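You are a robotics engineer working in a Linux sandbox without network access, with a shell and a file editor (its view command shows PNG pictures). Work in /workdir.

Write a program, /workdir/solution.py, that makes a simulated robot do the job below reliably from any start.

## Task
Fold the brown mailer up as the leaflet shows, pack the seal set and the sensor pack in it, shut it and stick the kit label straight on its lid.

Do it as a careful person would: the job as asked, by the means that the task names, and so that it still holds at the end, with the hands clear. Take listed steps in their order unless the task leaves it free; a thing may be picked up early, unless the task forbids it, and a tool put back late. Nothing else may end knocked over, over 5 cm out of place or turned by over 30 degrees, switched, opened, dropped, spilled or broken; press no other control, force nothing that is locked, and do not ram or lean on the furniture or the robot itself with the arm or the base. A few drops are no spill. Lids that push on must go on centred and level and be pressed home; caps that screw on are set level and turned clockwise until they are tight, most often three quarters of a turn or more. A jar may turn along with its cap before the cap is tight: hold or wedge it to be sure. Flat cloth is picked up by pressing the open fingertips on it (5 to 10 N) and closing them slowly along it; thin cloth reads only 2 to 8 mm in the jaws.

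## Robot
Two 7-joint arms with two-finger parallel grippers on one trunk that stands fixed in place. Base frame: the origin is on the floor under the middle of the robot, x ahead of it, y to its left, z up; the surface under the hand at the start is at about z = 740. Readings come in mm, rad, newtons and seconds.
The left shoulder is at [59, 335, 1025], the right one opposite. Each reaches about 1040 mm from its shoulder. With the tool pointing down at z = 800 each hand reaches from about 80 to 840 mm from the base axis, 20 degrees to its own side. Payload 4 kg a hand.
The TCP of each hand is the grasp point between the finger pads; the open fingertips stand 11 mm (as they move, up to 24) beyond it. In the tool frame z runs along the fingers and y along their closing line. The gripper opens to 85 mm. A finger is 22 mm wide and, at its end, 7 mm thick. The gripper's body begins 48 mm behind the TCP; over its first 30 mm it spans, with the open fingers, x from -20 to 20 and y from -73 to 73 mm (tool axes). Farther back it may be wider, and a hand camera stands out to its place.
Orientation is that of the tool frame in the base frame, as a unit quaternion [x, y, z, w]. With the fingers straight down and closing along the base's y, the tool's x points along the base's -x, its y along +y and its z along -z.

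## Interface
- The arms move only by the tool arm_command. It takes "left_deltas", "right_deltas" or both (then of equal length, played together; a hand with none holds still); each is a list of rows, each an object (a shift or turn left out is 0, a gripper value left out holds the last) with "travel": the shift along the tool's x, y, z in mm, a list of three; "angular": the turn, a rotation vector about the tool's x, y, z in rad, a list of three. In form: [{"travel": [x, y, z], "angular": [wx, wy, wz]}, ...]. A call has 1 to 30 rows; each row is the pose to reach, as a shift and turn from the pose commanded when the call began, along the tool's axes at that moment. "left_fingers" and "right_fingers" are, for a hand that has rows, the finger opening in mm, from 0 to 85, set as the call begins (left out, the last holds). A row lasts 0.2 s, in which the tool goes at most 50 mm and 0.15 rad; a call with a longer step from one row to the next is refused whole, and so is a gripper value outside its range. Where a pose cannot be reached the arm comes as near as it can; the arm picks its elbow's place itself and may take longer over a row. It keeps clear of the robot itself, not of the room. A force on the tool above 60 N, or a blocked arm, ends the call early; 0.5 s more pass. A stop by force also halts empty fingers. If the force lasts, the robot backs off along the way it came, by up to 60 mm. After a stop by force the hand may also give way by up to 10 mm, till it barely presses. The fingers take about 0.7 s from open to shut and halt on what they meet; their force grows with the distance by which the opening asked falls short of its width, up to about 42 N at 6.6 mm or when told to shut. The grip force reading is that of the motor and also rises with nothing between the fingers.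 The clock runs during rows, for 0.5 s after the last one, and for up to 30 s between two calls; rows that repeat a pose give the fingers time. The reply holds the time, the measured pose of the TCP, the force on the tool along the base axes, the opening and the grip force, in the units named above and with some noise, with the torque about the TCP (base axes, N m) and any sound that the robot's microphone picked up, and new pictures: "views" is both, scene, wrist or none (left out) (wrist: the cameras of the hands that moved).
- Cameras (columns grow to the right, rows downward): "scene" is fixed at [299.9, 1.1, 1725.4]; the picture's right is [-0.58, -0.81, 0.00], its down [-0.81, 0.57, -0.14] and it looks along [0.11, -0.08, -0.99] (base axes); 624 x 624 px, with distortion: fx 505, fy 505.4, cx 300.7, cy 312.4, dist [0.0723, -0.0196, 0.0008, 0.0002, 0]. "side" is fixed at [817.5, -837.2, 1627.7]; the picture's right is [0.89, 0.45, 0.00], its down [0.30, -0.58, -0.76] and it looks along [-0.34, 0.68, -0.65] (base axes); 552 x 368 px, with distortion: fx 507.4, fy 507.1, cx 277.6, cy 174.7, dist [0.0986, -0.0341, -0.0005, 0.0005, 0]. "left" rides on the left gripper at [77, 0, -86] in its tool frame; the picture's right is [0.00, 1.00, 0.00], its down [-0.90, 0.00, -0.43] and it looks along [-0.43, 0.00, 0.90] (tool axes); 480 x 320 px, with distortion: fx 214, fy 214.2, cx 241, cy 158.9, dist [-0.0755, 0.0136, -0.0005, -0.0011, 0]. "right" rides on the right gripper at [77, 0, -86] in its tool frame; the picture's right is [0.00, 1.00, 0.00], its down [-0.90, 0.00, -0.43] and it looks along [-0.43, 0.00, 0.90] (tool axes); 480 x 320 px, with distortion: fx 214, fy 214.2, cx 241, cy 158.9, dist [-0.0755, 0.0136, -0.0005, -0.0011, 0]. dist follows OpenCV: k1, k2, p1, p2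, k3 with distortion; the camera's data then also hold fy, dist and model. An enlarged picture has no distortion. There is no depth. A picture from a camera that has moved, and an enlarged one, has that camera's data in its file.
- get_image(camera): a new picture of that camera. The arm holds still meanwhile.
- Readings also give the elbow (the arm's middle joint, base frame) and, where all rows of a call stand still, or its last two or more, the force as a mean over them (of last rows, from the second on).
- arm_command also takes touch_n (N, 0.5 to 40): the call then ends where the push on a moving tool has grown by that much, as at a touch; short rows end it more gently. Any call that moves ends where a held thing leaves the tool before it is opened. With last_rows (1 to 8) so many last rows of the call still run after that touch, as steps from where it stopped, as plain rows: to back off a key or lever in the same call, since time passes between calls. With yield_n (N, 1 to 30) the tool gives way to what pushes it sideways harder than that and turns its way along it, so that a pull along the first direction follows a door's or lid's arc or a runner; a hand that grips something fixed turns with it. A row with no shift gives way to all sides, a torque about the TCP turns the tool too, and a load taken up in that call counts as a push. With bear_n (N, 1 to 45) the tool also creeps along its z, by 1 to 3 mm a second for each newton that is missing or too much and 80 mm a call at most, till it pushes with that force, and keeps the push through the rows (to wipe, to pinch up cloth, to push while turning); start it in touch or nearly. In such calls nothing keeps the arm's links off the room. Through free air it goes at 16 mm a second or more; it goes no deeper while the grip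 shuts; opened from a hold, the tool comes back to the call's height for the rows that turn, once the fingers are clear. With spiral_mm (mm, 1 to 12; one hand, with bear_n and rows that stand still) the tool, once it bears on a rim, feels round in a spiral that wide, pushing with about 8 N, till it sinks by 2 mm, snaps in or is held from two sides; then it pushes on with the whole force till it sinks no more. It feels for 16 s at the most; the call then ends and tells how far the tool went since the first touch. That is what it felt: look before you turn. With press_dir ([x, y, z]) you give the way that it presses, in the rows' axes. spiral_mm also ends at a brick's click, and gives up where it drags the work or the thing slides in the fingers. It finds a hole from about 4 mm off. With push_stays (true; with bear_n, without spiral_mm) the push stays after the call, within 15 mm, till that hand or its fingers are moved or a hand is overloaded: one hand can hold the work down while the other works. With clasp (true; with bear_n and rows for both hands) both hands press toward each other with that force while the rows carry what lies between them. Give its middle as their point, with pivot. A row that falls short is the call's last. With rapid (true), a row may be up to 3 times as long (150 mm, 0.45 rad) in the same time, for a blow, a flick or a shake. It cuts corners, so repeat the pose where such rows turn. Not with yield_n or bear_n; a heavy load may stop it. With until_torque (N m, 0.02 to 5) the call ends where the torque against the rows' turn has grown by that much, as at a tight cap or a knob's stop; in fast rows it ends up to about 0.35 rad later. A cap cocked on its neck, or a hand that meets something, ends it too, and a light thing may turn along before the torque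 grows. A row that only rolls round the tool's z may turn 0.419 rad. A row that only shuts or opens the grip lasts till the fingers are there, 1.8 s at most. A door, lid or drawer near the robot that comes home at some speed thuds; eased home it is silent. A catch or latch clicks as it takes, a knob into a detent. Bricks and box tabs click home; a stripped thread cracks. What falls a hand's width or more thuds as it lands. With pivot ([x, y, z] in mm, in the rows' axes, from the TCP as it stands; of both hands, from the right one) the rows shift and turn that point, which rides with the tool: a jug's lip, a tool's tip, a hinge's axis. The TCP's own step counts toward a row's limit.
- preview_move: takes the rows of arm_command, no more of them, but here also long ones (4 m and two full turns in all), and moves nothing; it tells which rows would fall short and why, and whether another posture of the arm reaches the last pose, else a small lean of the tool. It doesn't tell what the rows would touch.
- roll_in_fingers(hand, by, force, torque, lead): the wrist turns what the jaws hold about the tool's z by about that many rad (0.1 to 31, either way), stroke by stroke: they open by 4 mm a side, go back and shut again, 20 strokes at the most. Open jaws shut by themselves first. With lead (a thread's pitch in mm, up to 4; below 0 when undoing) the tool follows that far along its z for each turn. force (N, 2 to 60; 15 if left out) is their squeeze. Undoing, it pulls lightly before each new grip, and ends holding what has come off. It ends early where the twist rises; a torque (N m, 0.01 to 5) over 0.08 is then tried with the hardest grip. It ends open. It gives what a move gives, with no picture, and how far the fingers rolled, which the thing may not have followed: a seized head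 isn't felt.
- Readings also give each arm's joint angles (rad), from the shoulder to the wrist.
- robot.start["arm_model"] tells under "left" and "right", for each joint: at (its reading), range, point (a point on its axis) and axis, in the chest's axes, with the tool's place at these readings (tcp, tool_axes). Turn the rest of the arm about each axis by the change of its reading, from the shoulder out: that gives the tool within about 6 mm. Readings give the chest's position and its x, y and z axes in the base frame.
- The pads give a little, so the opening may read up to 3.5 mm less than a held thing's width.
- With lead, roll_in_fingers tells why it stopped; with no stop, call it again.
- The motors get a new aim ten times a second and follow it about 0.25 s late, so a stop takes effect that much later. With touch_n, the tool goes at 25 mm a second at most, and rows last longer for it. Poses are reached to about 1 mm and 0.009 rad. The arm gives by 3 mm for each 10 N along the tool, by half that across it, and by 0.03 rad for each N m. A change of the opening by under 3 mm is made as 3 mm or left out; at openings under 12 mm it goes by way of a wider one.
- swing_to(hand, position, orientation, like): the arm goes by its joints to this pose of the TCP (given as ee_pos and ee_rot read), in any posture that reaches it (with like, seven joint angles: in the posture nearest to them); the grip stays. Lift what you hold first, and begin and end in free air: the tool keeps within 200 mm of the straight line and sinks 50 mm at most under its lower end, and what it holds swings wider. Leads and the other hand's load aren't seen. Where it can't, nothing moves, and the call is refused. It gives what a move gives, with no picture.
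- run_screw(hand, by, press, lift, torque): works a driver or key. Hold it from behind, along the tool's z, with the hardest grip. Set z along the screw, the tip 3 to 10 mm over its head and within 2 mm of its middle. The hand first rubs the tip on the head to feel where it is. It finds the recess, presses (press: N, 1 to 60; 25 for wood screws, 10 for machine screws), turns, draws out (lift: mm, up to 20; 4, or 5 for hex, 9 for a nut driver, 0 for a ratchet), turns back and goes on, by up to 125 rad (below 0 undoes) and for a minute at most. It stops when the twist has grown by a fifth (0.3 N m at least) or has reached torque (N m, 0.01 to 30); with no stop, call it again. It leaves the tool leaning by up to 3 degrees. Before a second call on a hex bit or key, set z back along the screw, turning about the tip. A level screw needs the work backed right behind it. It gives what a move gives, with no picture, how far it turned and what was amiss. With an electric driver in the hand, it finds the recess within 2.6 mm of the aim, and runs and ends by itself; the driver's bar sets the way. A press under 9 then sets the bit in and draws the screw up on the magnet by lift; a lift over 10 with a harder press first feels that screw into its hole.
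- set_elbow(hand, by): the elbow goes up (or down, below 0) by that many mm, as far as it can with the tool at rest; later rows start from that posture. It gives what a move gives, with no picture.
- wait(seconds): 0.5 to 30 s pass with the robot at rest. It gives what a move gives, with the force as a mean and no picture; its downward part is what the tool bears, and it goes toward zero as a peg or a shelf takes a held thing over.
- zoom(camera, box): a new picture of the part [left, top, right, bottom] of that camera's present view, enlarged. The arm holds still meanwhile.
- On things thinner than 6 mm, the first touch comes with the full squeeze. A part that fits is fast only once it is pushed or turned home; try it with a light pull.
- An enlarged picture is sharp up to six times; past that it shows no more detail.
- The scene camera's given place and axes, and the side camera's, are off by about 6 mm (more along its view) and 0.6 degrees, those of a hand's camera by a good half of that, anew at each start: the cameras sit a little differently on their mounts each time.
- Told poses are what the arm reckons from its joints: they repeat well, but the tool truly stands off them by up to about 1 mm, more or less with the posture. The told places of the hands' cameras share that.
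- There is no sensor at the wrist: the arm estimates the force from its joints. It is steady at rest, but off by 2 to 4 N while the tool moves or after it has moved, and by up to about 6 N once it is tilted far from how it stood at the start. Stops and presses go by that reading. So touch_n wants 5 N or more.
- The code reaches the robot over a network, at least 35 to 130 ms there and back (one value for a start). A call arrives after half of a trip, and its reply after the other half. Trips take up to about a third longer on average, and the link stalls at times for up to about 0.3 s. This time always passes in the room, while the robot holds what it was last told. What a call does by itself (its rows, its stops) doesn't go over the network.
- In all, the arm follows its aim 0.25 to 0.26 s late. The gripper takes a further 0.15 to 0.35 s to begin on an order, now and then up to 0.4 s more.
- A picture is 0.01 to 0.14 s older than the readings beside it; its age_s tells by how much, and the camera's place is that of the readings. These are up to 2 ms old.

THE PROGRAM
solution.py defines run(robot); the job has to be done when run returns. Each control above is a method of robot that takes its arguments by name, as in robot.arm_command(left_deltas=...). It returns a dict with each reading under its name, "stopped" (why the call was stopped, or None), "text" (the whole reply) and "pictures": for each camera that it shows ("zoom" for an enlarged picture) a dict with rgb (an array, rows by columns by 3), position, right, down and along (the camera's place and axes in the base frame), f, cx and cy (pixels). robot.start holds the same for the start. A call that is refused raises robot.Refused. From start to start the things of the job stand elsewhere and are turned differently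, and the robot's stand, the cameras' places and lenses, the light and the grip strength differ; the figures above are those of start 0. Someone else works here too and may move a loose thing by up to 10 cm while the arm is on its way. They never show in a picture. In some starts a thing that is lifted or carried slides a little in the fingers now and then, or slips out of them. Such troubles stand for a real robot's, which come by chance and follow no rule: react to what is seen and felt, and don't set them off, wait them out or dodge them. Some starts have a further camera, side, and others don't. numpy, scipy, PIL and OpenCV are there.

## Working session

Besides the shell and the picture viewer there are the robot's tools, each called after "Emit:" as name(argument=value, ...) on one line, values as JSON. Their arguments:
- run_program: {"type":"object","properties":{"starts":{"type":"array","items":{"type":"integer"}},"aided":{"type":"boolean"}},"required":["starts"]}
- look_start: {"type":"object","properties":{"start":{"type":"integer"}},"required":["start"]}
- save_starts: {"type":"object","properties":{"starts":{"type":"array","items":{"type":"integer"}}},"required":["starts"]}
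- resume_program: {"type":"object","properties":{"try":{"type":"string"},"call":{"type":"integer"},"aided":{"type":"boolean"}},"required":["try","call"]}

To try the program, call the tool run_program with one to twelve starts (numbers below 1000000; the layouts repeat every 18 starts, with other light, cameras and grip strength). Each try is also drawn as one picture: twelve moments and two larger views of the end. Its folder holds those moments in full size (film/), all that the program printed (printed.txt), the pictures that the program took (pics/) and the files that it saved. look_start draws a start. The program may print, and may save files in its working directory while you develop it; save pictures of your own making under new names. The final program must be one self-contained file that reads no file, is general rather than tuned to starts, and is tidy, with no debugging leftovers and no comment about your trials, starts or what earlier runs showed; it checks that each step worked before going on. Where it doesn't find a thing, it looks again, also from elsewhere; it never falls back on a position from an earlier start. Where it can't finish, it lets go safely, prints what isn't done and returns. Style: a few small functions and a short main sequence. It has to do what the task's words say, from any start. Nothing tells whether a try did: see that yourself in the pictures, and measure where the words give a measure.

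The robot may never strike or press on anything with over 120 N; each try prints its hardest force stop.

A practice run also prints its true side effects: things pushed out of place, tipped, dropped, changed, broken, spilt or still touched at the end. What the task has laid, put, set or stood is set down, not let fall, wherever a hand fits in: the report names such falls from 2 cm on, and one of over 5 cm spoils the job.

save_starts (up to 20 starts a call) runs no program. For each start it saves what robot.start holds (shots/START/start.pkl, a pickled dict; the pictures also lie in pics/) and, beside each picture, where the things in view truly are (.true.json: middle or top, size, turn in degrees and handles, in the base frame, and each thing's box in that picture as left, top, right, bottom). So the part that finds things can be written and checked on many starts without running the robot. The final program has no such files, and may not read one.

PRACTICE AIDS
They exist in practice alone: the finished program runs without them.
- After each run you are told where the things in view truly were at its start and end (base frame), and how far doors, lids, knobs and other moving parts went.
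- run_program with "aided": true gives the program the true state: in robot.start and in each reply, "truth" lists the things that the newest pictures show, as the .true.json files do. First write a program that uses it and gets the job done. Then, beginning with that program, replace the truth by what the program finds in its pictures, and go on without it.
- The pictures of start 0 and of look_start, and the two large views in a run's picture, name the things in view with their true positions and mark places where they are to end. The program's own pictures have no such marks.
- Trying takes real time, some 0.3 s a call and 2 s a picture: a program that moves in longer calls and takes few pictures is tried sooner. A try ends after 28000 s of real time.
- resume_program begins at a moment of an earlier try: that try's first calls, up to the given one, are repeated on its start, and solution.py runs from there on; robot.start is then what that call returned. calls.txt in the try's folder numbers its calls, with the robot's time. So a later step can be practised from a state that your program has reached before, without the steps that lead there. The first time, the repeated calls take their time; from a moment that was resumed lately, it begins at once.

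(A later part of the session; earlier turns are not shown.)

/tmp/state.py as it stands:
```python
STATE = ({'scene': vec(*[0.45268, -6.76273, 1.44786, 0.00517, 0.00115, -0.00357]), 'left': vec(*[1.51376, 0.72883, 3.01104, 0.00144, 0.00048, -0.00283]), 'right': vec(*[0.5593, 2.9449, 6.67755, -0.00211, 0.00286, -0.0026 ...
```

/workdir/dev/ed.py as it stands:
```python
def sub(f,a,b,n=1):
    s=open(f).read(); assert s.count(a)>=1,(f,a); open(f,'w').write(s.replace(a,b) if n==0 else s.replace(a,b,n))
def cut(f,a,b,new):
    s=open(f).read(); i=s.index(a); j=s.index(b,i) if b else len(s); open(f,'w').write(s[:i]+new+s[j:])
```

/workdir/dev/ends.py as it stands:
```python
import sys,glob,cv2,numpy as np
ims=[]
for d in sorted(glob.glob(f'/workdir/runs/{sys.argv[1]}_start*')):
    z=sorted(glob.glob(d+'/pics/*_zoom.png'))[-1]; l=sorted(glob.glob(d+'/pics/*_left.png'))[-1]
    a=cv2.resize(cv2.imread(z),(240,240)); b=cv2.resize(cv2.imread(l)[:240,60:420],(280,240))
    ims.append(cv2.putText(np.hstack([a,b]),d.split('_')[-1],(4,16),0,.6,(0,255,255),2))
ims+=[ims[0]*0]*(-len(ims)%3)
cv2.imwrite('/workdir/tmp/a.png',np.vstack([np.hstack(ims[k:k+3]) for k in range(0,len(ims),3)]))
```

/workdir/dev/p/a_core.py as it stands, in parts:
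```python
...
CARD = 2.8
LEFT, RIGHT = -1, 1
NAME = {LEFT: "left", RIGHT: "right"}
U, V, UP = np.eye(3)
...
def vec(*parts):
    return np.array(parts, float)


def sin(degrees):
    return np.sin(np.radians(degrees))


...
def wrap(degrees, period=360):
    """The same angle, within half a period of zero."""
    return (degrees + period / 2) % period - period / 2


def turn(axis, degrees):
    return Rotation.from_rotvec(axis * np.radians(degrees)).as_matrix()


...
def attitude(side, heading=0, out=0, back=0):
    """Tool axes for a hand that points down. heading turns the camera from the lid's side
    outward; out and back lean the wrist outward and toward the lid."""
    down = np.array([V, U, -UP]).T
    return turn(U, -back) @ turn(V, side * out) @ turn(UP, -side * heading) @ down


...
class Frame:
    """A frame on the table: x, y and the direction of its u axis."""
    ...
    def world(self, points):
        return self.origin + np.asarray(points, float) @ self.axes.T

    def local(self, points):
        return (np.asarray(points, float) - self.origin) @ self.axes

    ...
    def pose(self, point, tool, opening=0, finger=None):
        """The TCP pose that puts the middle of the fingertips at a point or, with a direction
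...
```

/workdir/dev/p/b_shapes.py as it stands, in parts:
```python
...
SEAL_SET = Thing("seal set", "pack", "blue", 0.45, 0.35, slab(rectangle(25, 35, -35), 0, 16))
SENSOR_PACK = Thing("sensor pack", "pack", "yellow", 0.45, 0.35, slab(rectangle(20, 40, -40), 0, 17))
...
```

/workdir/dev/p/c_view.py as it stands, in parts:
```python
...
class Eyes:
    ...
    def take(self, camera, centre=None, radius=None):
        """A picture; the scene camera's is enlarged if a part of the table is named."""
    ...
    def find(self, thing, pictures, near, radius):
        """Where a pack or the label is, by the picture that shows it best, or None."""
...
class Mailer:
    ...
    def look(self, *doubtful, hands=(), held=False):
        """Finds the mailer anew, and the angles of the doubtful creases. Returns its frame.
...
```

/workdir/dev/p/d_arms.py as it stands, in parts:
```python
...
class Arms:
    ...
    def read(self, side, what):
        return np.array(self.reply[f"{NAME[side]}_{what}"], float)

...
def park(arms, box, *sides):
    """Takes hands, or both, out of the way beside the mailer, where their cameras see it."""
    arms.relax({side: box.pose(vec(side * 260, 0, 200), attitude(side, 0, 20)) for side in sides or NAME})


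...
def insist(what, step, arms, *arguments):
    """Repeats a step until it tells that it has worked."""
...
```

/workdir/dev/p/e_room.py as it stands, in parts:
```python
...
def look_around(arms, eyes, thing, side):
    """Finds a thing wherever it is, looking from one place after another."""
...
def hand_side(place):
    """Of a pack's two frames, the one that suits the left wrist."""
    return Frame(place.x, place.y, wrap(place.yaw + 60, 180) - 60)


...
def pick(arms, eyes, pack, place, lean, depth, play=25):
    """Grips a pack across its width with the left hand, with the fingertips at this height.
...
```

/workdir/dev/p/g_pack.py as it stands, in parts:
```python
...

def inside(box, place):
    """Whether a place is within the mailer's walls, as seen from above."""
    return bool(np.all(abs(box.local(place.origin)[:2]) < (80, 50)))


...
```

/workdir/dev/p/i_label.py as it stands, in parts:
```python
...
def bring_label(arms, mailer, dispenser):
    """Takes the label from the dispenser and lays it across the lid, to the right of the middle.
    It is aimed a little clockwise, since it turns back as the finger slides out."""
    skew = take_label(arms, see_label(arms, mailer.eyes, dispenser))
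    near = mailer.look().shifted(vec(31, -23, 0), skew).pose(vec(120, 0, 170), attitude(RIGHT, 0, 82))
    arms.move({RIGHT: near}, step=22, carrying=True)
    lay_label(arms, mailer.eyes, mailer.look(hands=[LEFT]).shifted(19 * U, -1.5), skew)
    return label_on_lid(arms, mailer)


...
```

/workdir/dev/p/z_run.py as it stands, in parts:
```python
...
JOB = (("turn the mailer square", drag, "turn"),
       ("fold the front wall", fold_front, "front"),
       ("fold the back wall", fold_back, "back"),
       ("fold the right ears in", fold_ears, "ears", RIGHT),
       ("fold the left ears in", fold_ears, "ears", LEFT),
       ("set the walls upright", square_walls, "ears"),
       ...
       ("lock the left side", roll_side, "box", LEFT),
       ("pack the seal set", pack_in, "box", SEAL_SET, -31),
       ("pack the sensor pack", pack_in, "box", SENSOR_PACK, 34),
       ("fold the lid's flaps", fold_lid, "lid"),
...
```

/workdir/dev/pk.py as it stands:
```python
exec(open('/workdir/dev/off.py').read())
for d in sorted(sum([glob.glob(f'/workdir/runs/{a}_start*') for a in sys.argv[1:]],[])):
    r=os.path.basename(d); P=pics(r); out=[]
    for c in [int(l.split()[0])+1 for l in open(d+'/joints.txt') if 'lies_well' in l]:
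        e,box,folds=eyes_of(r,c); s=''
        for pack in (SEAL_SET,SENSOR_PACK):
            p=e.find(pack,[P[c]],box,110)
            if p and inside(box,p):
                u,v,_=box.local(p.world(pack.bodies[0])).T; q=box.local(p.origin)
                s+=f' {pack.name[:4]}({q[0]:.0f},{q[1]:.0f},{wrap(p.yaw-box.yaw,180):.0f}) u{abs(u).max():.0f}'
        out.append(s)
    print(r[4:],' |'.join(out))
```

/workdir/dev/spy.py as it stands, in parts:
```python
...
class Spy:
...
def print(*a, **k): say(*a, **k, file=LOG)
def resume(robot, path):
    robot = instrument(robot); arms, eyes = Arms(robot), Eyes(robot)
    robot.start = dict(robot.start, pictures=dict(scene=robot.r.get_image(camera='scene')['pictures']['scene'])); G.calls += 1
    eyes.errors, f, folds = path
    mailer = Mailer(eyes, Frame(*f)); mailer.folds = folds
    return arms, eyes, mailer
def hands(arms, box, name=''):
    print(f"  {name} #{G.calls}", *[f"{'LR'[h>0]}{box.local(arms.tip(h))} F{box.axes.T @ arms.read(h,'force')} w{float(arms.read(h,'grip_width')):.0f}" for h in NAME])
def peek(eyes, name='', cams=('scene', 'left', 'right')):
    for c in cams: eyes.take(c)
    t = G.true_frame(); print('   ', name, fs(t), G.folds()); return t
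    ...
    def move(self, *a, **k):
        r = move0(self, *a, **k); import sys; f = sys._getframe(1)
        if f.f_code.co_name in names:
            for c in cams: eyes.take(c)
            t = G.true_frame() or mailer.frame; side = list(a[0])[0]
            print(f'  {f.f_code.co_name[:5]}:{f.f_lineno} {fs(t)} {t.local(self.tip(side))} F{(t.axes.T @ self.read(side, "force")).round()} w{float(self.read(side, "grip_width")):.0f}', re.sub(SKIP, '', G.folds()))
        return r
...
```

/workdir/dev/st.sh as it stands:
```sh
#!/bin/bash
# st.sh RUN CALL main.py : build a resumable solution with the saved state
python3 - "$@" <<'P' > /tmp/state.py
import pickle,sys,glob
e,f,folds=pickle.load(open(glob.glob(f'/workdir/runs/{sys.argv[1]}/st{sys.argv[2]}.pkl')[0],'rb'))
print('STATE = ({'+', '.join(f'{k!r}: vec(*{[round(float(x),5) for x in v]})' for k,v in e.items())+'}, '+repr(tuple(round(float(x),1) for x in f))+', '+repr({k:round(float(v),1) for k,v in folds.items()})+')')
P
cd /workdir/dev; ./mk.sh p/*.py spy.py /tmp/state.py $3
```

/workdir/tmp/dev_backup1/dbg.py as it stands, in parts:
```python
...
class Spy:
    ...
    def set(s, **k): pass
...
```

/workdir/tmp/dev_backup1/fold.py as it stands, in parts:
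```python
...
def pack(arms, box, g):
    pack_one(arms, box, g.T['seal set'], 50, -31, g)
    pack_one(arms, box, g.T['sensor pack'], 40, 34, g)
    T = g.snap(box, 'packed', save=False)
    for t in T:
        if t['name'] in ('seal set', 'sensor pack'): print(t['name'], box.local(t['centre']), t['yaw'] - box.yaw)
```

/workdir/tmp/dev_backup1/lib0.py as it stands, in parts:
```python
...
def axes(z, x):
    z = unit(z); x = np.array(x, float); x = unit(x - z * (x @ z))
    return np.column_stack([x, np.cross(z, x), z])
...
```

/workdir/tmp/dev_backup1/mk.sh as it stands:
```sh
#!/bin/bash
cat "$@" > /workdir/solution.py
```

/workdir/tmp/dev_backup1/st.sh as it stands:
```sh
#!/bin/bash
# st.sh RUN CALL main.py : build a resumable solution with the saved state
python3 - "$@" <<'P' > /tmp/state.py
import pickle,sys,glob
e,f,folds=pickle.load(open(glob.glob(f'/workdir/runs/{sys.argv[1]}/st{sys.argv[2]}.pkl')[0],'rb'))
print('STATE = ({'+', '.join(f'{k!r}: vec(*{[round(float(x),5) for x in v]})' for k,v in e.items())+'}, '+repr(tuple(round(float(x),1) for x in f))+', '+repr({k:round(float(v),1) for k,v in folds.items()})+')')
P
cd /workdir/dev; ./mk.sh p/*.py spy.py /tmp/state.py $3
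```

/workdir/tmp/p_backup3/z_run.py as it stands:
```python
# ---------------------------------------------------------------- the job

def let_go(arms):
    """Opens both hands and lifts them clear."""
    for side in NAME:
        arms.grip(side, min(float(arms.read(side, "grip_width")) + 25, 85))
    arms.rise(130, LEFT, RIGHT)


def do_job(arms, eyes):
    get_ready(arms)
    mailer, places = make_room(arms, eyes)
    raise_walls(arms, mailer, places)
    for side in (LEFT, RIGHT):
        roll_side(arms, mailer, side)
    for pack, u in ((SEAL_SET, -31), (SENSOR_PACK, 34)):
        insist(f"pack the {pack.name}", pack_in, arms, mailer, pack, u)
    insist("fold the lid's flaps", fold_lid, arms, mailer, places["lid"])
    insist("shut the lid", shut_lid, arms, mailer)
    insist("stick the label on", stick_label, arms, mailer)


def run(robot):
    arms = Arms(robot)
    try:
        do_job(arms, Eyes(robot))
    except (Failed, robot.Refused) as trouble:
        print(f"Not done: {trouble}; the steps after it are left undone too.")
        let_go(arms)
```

```bash
cd /workdir/dev; cp -r p p_run079; grep -n 'roll_side\|bring\|pack_in' ../runs/079_start106/log.txt | cut -c1-80; python3 - <<'E'
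exec(open('ed.py').read())
cut('p/g_pack.py','def inside',None,'''SLOTS = {SEAL_SET: -29, SENSOR_PACK: 36}


def inside(box, place):
    """Whether a place is within the mailer's walls, as seen from above."""
    return bool(np.all(abs(box.local(place.origin)[:2]) < (80, 50)))


def well_packed(arms, mailer):
    """The packs that lie in the mailer, clear of where the lid's wings and tuck will come down."""
    def lies_well(pack):
        place = mailer.eyes.find(pack, [picture], box, 110)
        if place is None:
            return False
        u, v, _ = box.local(place.world(pack.bodies[0])).T
        return abs(u).max() < 63 and -44 < v.min() and v.max() < 54
    box = mailer.look(hands=NAME)
    arms.move({LEFT: [box.pose(vec(0, -35, 150), attitude(LEFT, 0, 0, -28))] * 2})
    picture = mailer.eyes.take("left")
    park(arms, box, LEFT)
    return set(filter(lies_well, SLOTS))


def lay_pack(arms, mailer, pack):
    """Lays a pack in its place in the mailer, with the hand tilted away from the near wall."""
    box, place = mailer.frame, look_around(arms, mailer.eyes, pack, LEFT)
    within, side = inside(box, place), np.sign(SLOTS[pack])
    aside = -np.clip(box.local(place.origin)[0] / 2, -16, 16) * within * box.axes[:, 1] @ hand_side(place).axes[:, 1]
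    tool, tilt = attitude(LEFT, 0, 0, -28), turn(V, -16 * side)
    place = pick(arms, mailer.eyes, pack, place, turn(V, aside) @ tool, 9 + 6 * within, 14 if within else 25)
    if place is None:
        return
    carry = lambda frame, *point: frame.pose(vec(*point), tool, pack.width)
    floor = vec(SLOTS[pack], 0, CARD + pack.width / 2 * sin(16))
    put = lambda z, v: mailer.frame.pose(floor + v * V + tilt @ UP * (9 + z), tilt @ tool, pack.width)
    if arms.move({LEFT: [] if within else [carry(place, 0, 0, 45), carry(box, -205, 25, 45)]}, step=22, carrying=True):
        pass
''')
E
git diff 2>/dev/null | head -0; cp p_run079/g_pack.py p/g_pack.py; grep -n 'over_pack\|pick(' p/*.py
```

```text
48: #244 t451 roll_side:1000 (445,101,-90) err | 
54: #290 t539 roll_side:1000 (458,2,-90) err | 
55: #293 t539 bring:902 (458,2,-90) err | 
58: #304 t554 pack_in:1036 (458,2,-90) err | 
59: #313 t573 pack_in:1044 (458,2,-90) err | 
61: #320 t583 bring:902 (458,2,-90) err | 
64: #331 t598 pack_in:1036 (458,2,-90) err | 
65: #340 t618 pack_in:1044 (458,2,-90) err | 
69: #374 t682 bring:902 (429,93,-89) err | 
72: #397 t719 bring:902 (431,92,-86) err | 
75: #419 t753 bring:902 (418,91,-86) err | 
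80: #455 t808 bring_label:1238 (415,91,-86) err | 
81: #458 t812 bring_label:1240 (416,91,-86) err | 
p/e_room.py:105:def over_pack(place, pack, z, lean):
p/e_room.py:114:        arms.move({LEFT: [over_pack(aim, pack, z, lean) for z in (150, 80, 80)]}, fingers={LEFT: opening})
p/e_room.py:124:def pick(arms, eyes, pack, place, lean, depth, play=25):
p/e_room.py:130:    at = lambda z: over_pack(place, pack, z, lean)
p/e_room.py:145:    reach = lambda frame, lean: spare_reach(LEFT, over_pack(frame, pack, 10, lean))
p/e_room.py:148:    place = pick(arms, eyes, pack, place, lean, depth)
p/e_room.py:150:        way = [over_pack(frame, pack, depth + z, lean) for frame, z in ((place, 36), (spot, 36), (spot, 12))]
p/e_room.py:152:            arms.move({LEFT: over_pack(spot, pack, depth, lean)}, step=5, carrying=True, touch_n=12)
p/g_pack.py:24:    place = pick(arms, mailer.eyes, pack, place, -28, 9 + CARD * within, 14 if within else 25)
```

```bash
cd /workdir/dev; sed -i 's/SEAL_SET, -31)/SEAL_SET, -29)/; s/SENSOR_PACK, 34)/SENSOR_PACK, 37)/' p/z_run.py; sed -i 's/shifted(19 \* U, -1.5)/shifted(19 * U, -1)/' p/i_label.py; cat > t2.py <<'E'
def packs(eyes, name):
    t = peek(eyes, name) or G.lastf; G.lastf = t
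    print('      ', *[f"{n[:4]} {t.local(G.new[n]['centre'])} {wrap(G.new[n]['yaw'] + 90 - t.yaw, 180):.0f}" for n in ('seal set', 'sensor pack') if n in G.new])
def run(robot):
    arms, eyes, mailer = resume(robot, STATE)
    places = dict(box=Frame(455, 0), lid=Frame(435, 100))
    for what, step, place, *details in JOB[8:12]:
        insist(what, step, arms, mailer, places[place], *details); packs(eyes, what)
E
./st.sh 079_start106 290 t2.py
```

```text
(no output)
```

Emit:
resume_program(try="079_start106", call=290, aided=true)

```text
start 106: the program ran to its end; ended at 722 s after 116 calls; force stops 0; side effects: none; picture: runs/080_start106/film.png
truly, at the start (base frame, mm): brown mailer middle [490.0, 165.0, 741.0], turned -102.0 degrees; seal set middle [579.0, 488.0, 748.0], turned -169.0 degrees; brown mailer inside top [494.0, 164.0, 743.0], turned -102.0 degrees; sensor pack middle [738.0, 392.0, 748.0], turned -7.0 degrees; kit label middle [566.0, -307.0, 815.0], turned -87.0 degrees; brown mailer right inner wall middle [453.0, -11.0, 741.0], turned to -0.0 degrees (shut 90.0, open 0.0); brown mailer left inner wall middle [527.0, 341.0, 741.0], turned to -0.0 degrees (shut 90.0, open 0.0); brown mailer right wall top middle [459.0, 20.0, 741.0], turned to -0.0 degrees (shut 90.0, open 0.0); brown mailer right front ear middle [391.0, 76.0, 741.0], turned to -0.0 degrees (shut 90.0, open 0.0); brown mailer left wall top middle [520.0, 311.0, 741.0], turned to -0.0 degrees (shut 90.0, open 0.0); brown mailer right outer wall middle [466.0, 51.0, 741.0], turned to -0.0 degrees (shut 90.0, open 0.0); brown mailer left front ear middle [435.0, 286.0, 741.0], turned to -0.0 degrees (shut 90.0, open 0.0); brown mailer left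 outer wall middle [514.0, 280.0, 741.0], turned to -0.0 degrees (shut 90.0, open 0.0); brown mailer right back ear middle [544.0, 44.0, 741.0], turned to 0.0 degrees (shut 90.0, open 0.0); brown mailer left back ear middle [589.0, 254.0, 741.0], turned to 0.0 degrees (shut 90.0, open 0.0); brown mailer front wall middle [412.0, 182.0, 741.0], turned to 0.0 degrees (shut 90.0, open 0.0)
truly, at the end (base frame, mm): brown mailer middle [419.0, 92.0, 741.0], turned -87.0 degrees; seal set middle [420.0, 127.0, 751.0], turned -180.0 degrees; brown mailer inside top [423.0, 92.0, 743.0], turned -87.0 degrees; sensor pack middle [427.0, 60.0, 751.0], turned 2.0 degrees; kit label middle [566.0, -307.0, 815.0], turned -87.0 degrees; brown mailer right wall top middle [424.0, 7.0, 799.0], turned to 82.1 degrees (shut 90.0, open 0.0); brown mailer left wall top middle [415.0, 177.0, 799.0], turned to 82.8 degrees (shut 90.0, open 0.0); brown mailer right outer wall middle [424.0, 4.0, 770.0], turned to 89.6 degrees (shut 90.0, open 0.0); brown mailer left outer wall middle [415.0, 180.0, 770.0], turned to 89.5 degrees (shut 90.0, open 0.0); brown mailer right inner wall middle [424.0, 11.0, 772.0], turned to 97.1 degrees (shut 90.0, open 0.0); brown mailer left back ear middle [443.0, 179.0, 768.0], turned to 89.5 degrees (shut 90.0, open 0.0); brown mailer right front ear middle [395.0, 5.0, 769.0], turned to 89.4 degrees (shut 90.0, open 0.0); brown mailer left inner wall middle [415.0, 173.0, 772.0], turned to 96.4 degrees (shut 90.0, open 0.0); brown mailer right back ear middle [452.0, 9.0, 768.0], turned to 89.5 degrees (shut 90.0, open 0.0); brown mailer right lid wing middle [424.0, 20.0, 777.0], turned to 102.7 degrees (shut 90.0, open 0.0); brown mailer left lid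 wing middle [416.0, 164.0, 777.0], turned to 103.1 degrees (shut 90.0, open 0.0)
truly, parts that move: brown mailer right inner wall turns from 90 (shut) to 0 (open) degrees: -0 at the start, -0 to 121.7 on the way, 97.1 at the end; brown mailer left inner wall turns from 90 (shut) to 0 (open) degrees: -0 at the start, -0 to 99 on the way, 96.4 at the end; brown mailer right wall top turns from 90 (shut) to 0 (open) degrees: -0 at the start, -0.8 to 84.4 on the way, 82.1 at the end; brown mailer right front ear turns from 90 (shut) to 0 (open) degrees: -0 at the start, -72.7 to 167.1 on the way, 89.4 at the end; brown mailer left wall top turns from 90 (shut) to 0 (open) degrees: -0 at the start, -0.3 to 98.4 on the way, 82.8 at the end; brown mailer right outer wall turns from 90 (shut) to 0 (open) degrees: -0 at the start, -1.2 to 90.5 on the way, 89.6 at the end; brown mailer left front ear turns from 90 (shut) to 0 (open) degrees: -0 at the start, -72.7 to 155.7 on the way, 89.4 at the end; brown mailer left outer wall turns from 90 (shut) to 0 (open) degrees: -0 at the start, -3.5 to 89.6 on the way, 89.5 at the end
```

```bash
cd /workdir; cat runs/080_start106/log.txt | cut -c1-120
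```

```text
 #7 look_around:588 seal (554,467,-89) err[ 5.4 -1.1  0.5]
 #9 close_in:672 seal (553,467,-90) err[ 4.2 -1.3  0.1]
    pack the seal set (456,0,-90) rfe=89 rbe=89 lO=90 lT=83 lI=96 rO=90 rT=82 rI=97
       seal [-29.    3.8  11. ] -0 sens [-565.7   82.     8. ] -0
 #37 look_around:588 sens (543,563,-90) err[ 6.7 -2.6 -0. ]
 #39 close_in:672 sens (541,564,-90) err[ 5.  -1.9 -0. ]
    pack the sensor pack (456,0,-90) rfe=89 rbe=89 lO=90 lT=83 lI=96 rO=90 rT=82 rI=97
       seal [-34.    3.8  11. ] -2 sens [32.   0.5 11. ] 1
 #64 t634 grip_lid:1102 (458,2,-90) err[-2.   1.7  0. ] lid~-2 | B=89 lid=-3 lfe=89 lbe=89 lO=90 lT=83 lI=96 rT=82
 #88 t685 fold_lid:1131 (424,92,-89) err[-1.7  2.7 -0.9] tuck~57 | tuck=56 rfe=89 lbe=89 rbe=90 lO=90 lT=83 rO=90 rT=82 
    fold the lid's flaps (422,90,-88) tuck=56 rfe=89 lbe=89 rbe=90 lO=90 lT=83 rO=90 rT=82 rI=97 lW=103 rW=103
       seal [-33.9   2.4  11. ] -3 sens [31.2  5.4 11. ] -2
 #94 t685 bring:902 (425,92,-89) err[-1.9  3.2 -1.1] | tuck=56 rfe=89 lbe=89 rbe=90 lO=90 lT=83 rO=90 rT=82 rI=97 lW=103
 #113 t721 shut_lid:1162 (421,94,-88) err[-1.8  2.2 -0.8] lid~90 | rfe=89 lbe=90 rbe=90 lO=90 lT=83 lI=96 rO=90 rT=82 rI
    shut the lid (419,92,-87) rfe=89 lbe=90 rbe=90 lO=90 lT=83 lI=96 rO=90 rT=82 rI=97 lW=103 rW=103
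       seal [-34.9   2.5  11. ] -3 sens [32.4  6.  11. ] -1
```

```bash
cd /workdir/dev; cat > t3.py <<'E'
def packs(eyes, name):
    t = peek(eyes, name) or G.lastf; G.lastf = t
    print('      ', t.x, t.y, *[f"{n[:4]} {t.local(G.new[n]['centre'])} {wrap(G.new[n]['yaw'] + 90 - t.yaw, 180):.0f}" for n in ('seal set', 'sensor pack') if n in G.new])
    return t
def run(robot):
    arms, eyes, mailer = resume(robot, STATE)
    box = packs(eyes, 'before'); pack = SENSOR_PACK
    tool = attitude(LEFT, 0, 0, -28)
    carry = lambda frame, *point: frame.pose(vec(*point), tool, pack.width)
    arms.move({LEFT: [carry(box, -160, -15, 85), carry(box, -60, -15, 85)]}, step=22)
    for u, a in ((44, 16), (42, 16), (40, 16), (40, 12), (38, 12), (38, 8), (36, 8), (34, 4)):
        tilt = turn(V, -a); floor = vec(u, 0, CARD + pack.width / 2 * sin(a))
        put = lambda z, v: box.pose(floor + v * V + tilt @ UP * (9 + z), tilt @ tool, pack.width)
        arms.move({LEFT: [put(66, -8), put(55, -4)]}, step=22)
        arms.move({LEFT: [put(30, -2), put(2, 3)]}, step=5)
        hands(arms, box, f'{u} {a}')
        arms.move({LEFT: [put(30, -2), put(66, -8)]}, step=10)
        box = packs(eyes, 'after')
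E
./st.sh 079_start106 331 t3.py
```

```text
(no output)
```

Emit:
resume_program(try="079_start106", call=331, aided=true)

```text
start 106: the program ran to its end; ended at 651 s after 53 calls; force stops 0; side effects: sk sensor is still touched; picture: runs/081_start106/film.png
truly, at the start (base frame, mm): brown mailer middle [490.0, 165.0, 741.0], turned -102.0 degrees; seal set middle [579.0, 488.0, 748.0], turned -169.0 degrees; brown mailer inside top [494.0, 164.0, 743.0], turned -102.0 degrees; sensor pack middle [738.0, 392.0, 748.0], turned -7.0 degrees; kit label middle [566.0, -307.0, 815.0], turned -87.0 degrees; brown mailer right inner wall middle [453.0, -11.0, 741.0], turned to -0.0 degrees (shut 90.0, open 0.0); brown mailer left inner wall middle [527.0, 341.0, 741.0], turned to -0.0 degrees (shut 90.0, open 0.0); brown mailer right wall top middle [459.0, 20.0, 741.0], turned to -0.0 degrees (shut 90.0, open 0.0); brown mailer right front ear middle [391.0, 76.0, 741.0], turned to -0.0 degrees (shut 90.0, open 0.0); brown mailer left wall top middle [520.0, 311.0, 741.0], turned to -0.0 degrees (shut 90.0, open 0.0); brown mailer right outer wall middle [466.0, 51.0, 741.0], turned to -0.0 degrees (shut 90.0, open 0.0); brown mailer left front ear middle [435.0, 286.0, 741.0], turned to -0.0 degrees (shut 90.0, open 0.0); brown mailer left outer wall middle [514.0, 280.0, 741.0], turned to -0.0 degrees (shut 90.0, open 0.0); brown mailer right back ear middle [544.0, 44.0, 741.0], turned to 0.0 degrees (shut 90.0, open 0.0); brown mailer left back ear middle [589.0, 254.0, 741.0], turned to 0.0 degrees (shut 90.0, open 0.0); brown mailer front wall middle [412.0, 182.0, 741.0], turned to 0.0 degrees (shut 90.0, open 0.0)
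truly, at the end (base frame, mm): brown mailer middle [458.0, -3.0, 741.0], turned -89.0 degrees; seal set middle [460.0, 29.0, 751.0], turned 180.0 degrees; brown mailer inside top [462.0, -3.0, 743.0], turned -89.0 degrees; sensor pack middle [447.0, -31.0, 815.0], turned 1.0 degrees; kit label middle [566.0, -307.0, 815.0], turned -87.0 degrees; brown mailer right wall top middle [459.0, -88.0, 799.0], turned to 82.4 degrees (shut 90.0, open 0.0); brown mailer lid middle [513.0, -2.0, 848.0], turned to -2.6 degrees (shut 90.0, open 0.0); brown mailer front wall middle [406.0, -4.0, 770.0], turned to 89.6 degrees (shut 90.0, open 0.0); brown mailer right inner wall middle [459.0, -85.0, 772.0], turned to 96.8 degrees (shut 90.0, open 0.0); brown mailer right outer wall middle [459.0, -92.0, 770.0], turned to 89.5 degrees (shut 90.0, open 0.0); brown mailer back wall middle [509.0, -2.0, 770.0], turned to 89.3 degrees (shut 90.0, open 0.0); brown mailer right back ear middle [488.0, -88.0, 769.0], turned to 89.4 degrees (shut 90.0, open 0.0); brown mailer right lid wing middle [514.0, -100.0, 849.0], turned to 0.0 degrees (shut 90.0, open 0.0); brown mailer tuck flap middle [516.0, -2.0, 923.0], turned to 1.1 degrees (shut 90.0, open 0.0); brown mailer left wall top middle [457.0, 82.0, 799.0], turned to 82.8 degrees (shut 90.0, open 0.0); brown mailer left inner wall middle [457.0, 78.0, 772.0], turned to 96.5 degrees (shut 90.0, open 0.0)
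truly, parts that move: brown mailer right inner wall turns from 90 (shut) to 0 (open) degrees: -0 at the start, -0 to 96.8 on the way, 96.8 at the end; brown mailer left inner wall turns from 90 (shut) to 0 (open) degrees: -0 at the start, -0 to 96.5 on the way, 96.5 at the end; brown mailer right wall top turns from 90 (shut) to 0 (open) degrees: -0 at the start, -0 to 82.4 on the way, 82.4 at the end; brown mailer right front ear turns from 90 (shut) to 0 (open) degrees: -0 at the start, -0 to 89.4 on the way, 89.4 at the end; brown mailer left wall top turns from 90 (shut) to 0 (open) degrees: -0 at the start, -0 to 82.8 on the way, 82.8 at the end; brown mailer right outer wall turns from 90 (shut) to 0 (open) degrees: -0 at the start, -0 to 89.5 on the way, 89.5 at the end; brown mailer left front ear turns from 90 (shut) to 0 (open) degrees: -0 at the start, -0 to 89.4 on the way, 89.4 at the end; brown mailer left outer wall turns from 90 (shut) to 0 (open) degrees: -0 at the start, -0 to 89.5 on the way, 89.5 at the end
```

```bash
cd /workdir; cat runs/081_start106/log.txt | grep -v 'after\|before' | cut -c1-100
```

```text
       456.2782833951804 1.8180699395742295e-05 seal [-32.    2.8  11. ] -1 sens [-207.   24.   44.]
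  44 16 #7 L[40.2  3.8 20.7] F[ 1.1 -2.1  3. ] w39 R[259.4   2.6 200.6] F[-2.1 -1.2 -1.2] w30
       456.4434333498782 -7.272252714685123e-05 seal [-32.    2.6  11. ] -1 sens [ 23.  -10.5  77. ]
  42 16 #13 L[38.3  4.1 20.7] F[-0.5 -1.4  4.8] w39 R[259.4   2.1 200.6] F[-1.6 -1.6 -0.7] w30
       456.6557508721794 -0.5002018849739187 seal [-32.5   2.5  11. ] -1 sens [ 20.5 -10.7  76. ] -0
  40 16 #19 L[37.1  4.3 20.7] F[ 0.8 -3.   4.1] w39 R[258.9   1.5 200.6] F[-1.  -2.6 -0.4] w30
       457.3770681256077 -1.25034346281155 seal [-32.2   1.8  11. ] -0 sens [ 18.7 -11.5  76. ] -0
  40 12 #25 L[37.3  4.  19.3] F[-1.3 -2.5  3.6] w39 R[258.2   0.4 200.6] F[-0.7 -2.7 -0.3] w30
       457.37754102228456 -1.5003408253951136 seal [-32.5   2.8  11. ] -0 sens [ 24.4 -10.5  76. ] 1
  38 12 #31 L[35.   3.4 19.3] F[-0.5 -1.7  5.3] w39 R[257.9   0.4 200.6] F[-0.5 -3.5 -0.2] w30
       457.6557508721794 -1.5002018849739187 seal [-32.5   2.5  11. ] -0 sens [ 22.5 -10.8  76. ] 1
  38 8 #37 L[35.5  3.4 17.9] F[-0.  -1.9  4.9] w39 R[257.9   0.5 200.6] F[-0.2 -3.6  0. ] w30
       457.4434333498782 -2.000072722527147 seal [-32.    1.6  11. ] -1 sens [ 27.  -10.5  76. ] 1
  36 8 #43 L[34.3  3.2 18.1] F[-0.4 -1.8  4.1] w39 R[257.4   1.1 200.6] F[-0.8 -3.   0.3] w30
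       457.6557508721794 -2.5002018849739187 seal [-32.5   2.5  11. ] -1 sens [ 25.5 -10.8  76. ] 1
  34 4 #49 L[33.9  3.7 16.7] F[ 1.5 -1.9  4.1] w39 R[256.9   0.5 200.5] F[-0.8 -3.   0.3] w30
       457.6198630371541 -3.0032844294999705 seal [-32.    2.9  11. ] -1 sens [ 27.8 -11.1  75. ] 0
```

```bash
cd /workdir/dev; sed -i 's/for u, a in .*/for u, a in ((40, 8), (42, 8), (44, 8), (46, 8), (48, 8), (36, 0), (38, 0), (40, 0), (42, 0)):/' t3.py; ./st.sh 079_start106 331 t3.py
```

```text
(no output)
```

Emit:
resume_program(try="079_start106", call=331, aided=true)

```text
start 106: the program ran to its end; ended at 658 s after 59 calls; force stops 0; side effects: sk sensor is still touched; picture: runs/082_start106/film.png
truly, at the start (base frame, mm): brown mailer middle [490.0, 165.0, 741.0], turned -102.0 degrees; seal set middle [579.0, 488.0, 748.0], turned -169.0 degrees; brown mailer inside top [494.0, 164.0, 743.0], turned -102.0 degrees; sensor pack middle [738.0, 392.0, 748.0], turned -7.0 degrees; kit label middle [566.0, -307.0, 815.0], turned -87.0 degrees; brown mailer right inner wall middle [453.0, -11.0, 741.0], turned to -0.0 degrees (shut 90.0, open 0.0); brown mailer left inner wall middle [527.0, 341.0, 741.0], turned to -0.0 degrees (shut 90.0, open 0.0); brown mailer right wall top middle [459.0, 20.0, 741.0], turned to -0.0 degrees (shut 90.0, open 0.0); brown mailer right front ear middle [391.0, 76.0, 741.0], turned to -0.0 degrees (shut 90.0, open 0.0); brown mailer left wall top middle [520.0, 311.0, 741.0], turned to -0.0 degrees (shut 90.0, open 0.0); brown mailer right outer wall middle [466.0, 51.0, 741.0], turned to -0.0 degrees (shut 90.0, open 0.0); brown mailer left front ear middle [435.0, 286.0, 741.0], turned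 to -0.0 degrees (shut 90.0, open 0.0); brown mailer left outer wall middle [514.0, 280.0, 741.0], turned to -0.0 degrees (shut 90.0, open 0.0); brown mailer right back ear middle [544.0, 44.0, 741.0], turned to 0.0 degrees (shut 90.0, open 0.0); brown mailer left back ear middle [589.0, 254.0, 741.0], turned to 0.0 degrees (shut 90.0, open 0.0); brown mailer front wall middle [412.0, 182.0, 741.0], turned to 0.0 degrees (shut 90.0, open 0.0)
truly, at the end (base frame, mm): brown mailer middle [457.0, -7.0, 741.0], turned -90.0 degrees; seal set middle [460.0, 26.0, 751.0], turned 179.0 degrees; brown mailer inside top [461.0, -7.0, 743.0], turned -90.0 degrees; sensor pack middle [447.0, -48.0, 810.0], turned 0.0 degrees; kit label middle [566.0, -307.0, 815.0], turned -87.0 degrees; brown mailer right wall top middle [457.0, -92.0, 798.0], turned to 93.2 degrees (shut 90.0, open 0.0); brown mailer right inner wall middle [457.0, -88.0, 770.0], turned to 86.1 degrees (shut 90.0, open 0.0); brown mailer right outer wall middle [457.0, -95.0, 770.0], turned to 89.5 degrees (shut 90.0, open 0.0); brown mailer lid middle [512.0, -7.0, 848.0], turned to -2.4 degrees (shut 90.0, open 0.0); brown mailer front wall middle [406.0, -7.0, 770.0], turned to 89.6 degrees (shut 90.0, open 0.0); brown mailer right lid wing middle [512.0, -105.0, 849.0], turned to 0.0 degrees (shut 90.0, open 0.0); brown mailer back wall middle [509.0, -7.0, 770.0], turned to 89.4 degrees (shut 90.0, open 0.0); brown mailer tuck flap middle [516.0, -7.0, 923.0], turned to 1.0 degrees (shut 90.0, open 0.0); brown mailer left wall top middle [457.0, 78.0, 799.0], turned to 82.8 degrees (shut 90.0, open 0.0); brown mailer left inner wall middle [457.0, 75.0, 772.0], turned to 96.5 degrees (shut 90.0,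 open 0.0); brown mailer left front ear middle [428.0, 78.0, 769.0], turned to 89.4 degrees (shut 90.0, open 0.0)
truly, parts that move: brown mailer right inner wall turns from 90 (shut) to 0 (open) degrees: -0 at the start, -0 to 97 on the way, 86.1 at the end; brown mailer left inner wall turns from 90 (shut) to 0 (open) degrees: -0 at the start, -0 to 96.5 on the way, 96.5 at the end; brown mailer right wall top turns from 90 (shut) to 0 (open) degrees: -0 at the start, -0 to 95.2 on the way, 93.2 at the end; brown mailer right front ear turns from 90 (shut) to 0 (open) degrees: -0 at the start, -0 to -0 on the way, -0 at the end; brown mailer left wall top turns from 90 (shut) to 0 (open) degrees: -0 at the start, -0 to 82.8 on the way, 82.8 at the end; brown mailer right outer wall turns from 90 (shut) to 0 (open) degrees: -0 at the start, -0 to 89.5 on the way, 89.5 at the end; brown mailer left front ear turns from 90 (shut) to 0 (open) degrees: -0 at the start, -0 to 89.4 on the way, 89.4 at the end; brown mailer left outer wall turns from 90 (shut) to 0 (open) degrees: -0 at the start, -0 to 89.5 on the way, 89.5 at the end
```

```bash
cd /workdir; cat runs/082_start106/log.txt | grep -v 'after\|before' | cut -c1-66 | paste - - | cut -c1-130
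```

```text
       456.2782833951804 1.8180699395742295e-05 seal [-32.    2.8 	  40 8 #7 L[37.8  3.5 16.5] F[ 1.6 -0.9 -0.4] w39 R[259.4   2.7
       456.2429366565341 -0.7515019049607368 seal [-32.7   2.1  11	  42 8 #13 L[41.1  4.1 19.5] F[-0.2 -2.6  6.4] w39 R[258.7  -0.
       456.24326626479353 -1.501498055794638 seal [-32.5   2.1  11	  44 8 #19 L[43.6  3.2 20.8] F[ 0.7 -3.6  8.1] w39 R[257.9  -0.
       456.4086527223832 -2.5026482949409683 seal [-32.5   2.1  11	  46 8 #25 L[46.   3.5 20.9] F[ 0.  -3.8  8.1] w39 R[256.9  -1.
       457.2429366565341 -3.7515019049607368 seal [-32.7   2.1  11	  48 8 #31 L[47.8  3.2 21.1] F[-1.5 -3.   7.8] w39 R[255.7  -1.
       457.4086527223832 -4.502648294940968 seal [-32.5   2.1  11.	  36 0 #37 L[40.1  1.9 24.1] F[-0.6 -5.2 17.5] w39 R[254.8  -2.
       457.68685573858147 -5.502228733993515 seal [-32.5   1.8  11	  38 0 #43 L[43.2  1.7 24.6] F[-0.3 -6.9 19.9] w39 R[253.9  -2.
       457.7217166048196 -6.000018180699396 seal [-32.    2.3  11.	  40 0 #49 L[45.3  2.  24.7] F[-0.  -6.7 18.6] w39 R[253.4   0.
       457.7217166048196 -7.000018180699396 seal [-33.    2.3  11.	  42 0 #55 L[46.7  2.  24.7] F[-1.7 -7.6 20.6] w39 R[252.3   0.
       457.2782833951804 -7.000018180699396 seal [-33.    2.7  11.	
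```

```bash
cd /workdir/dev; sed -i 's/SENSOR_PACK, 37)/SENSOR_PACK, 39)/' p/z_run.py; ./mk.sh p/*.py spy.py t1.py
```

```text
(no output)
```

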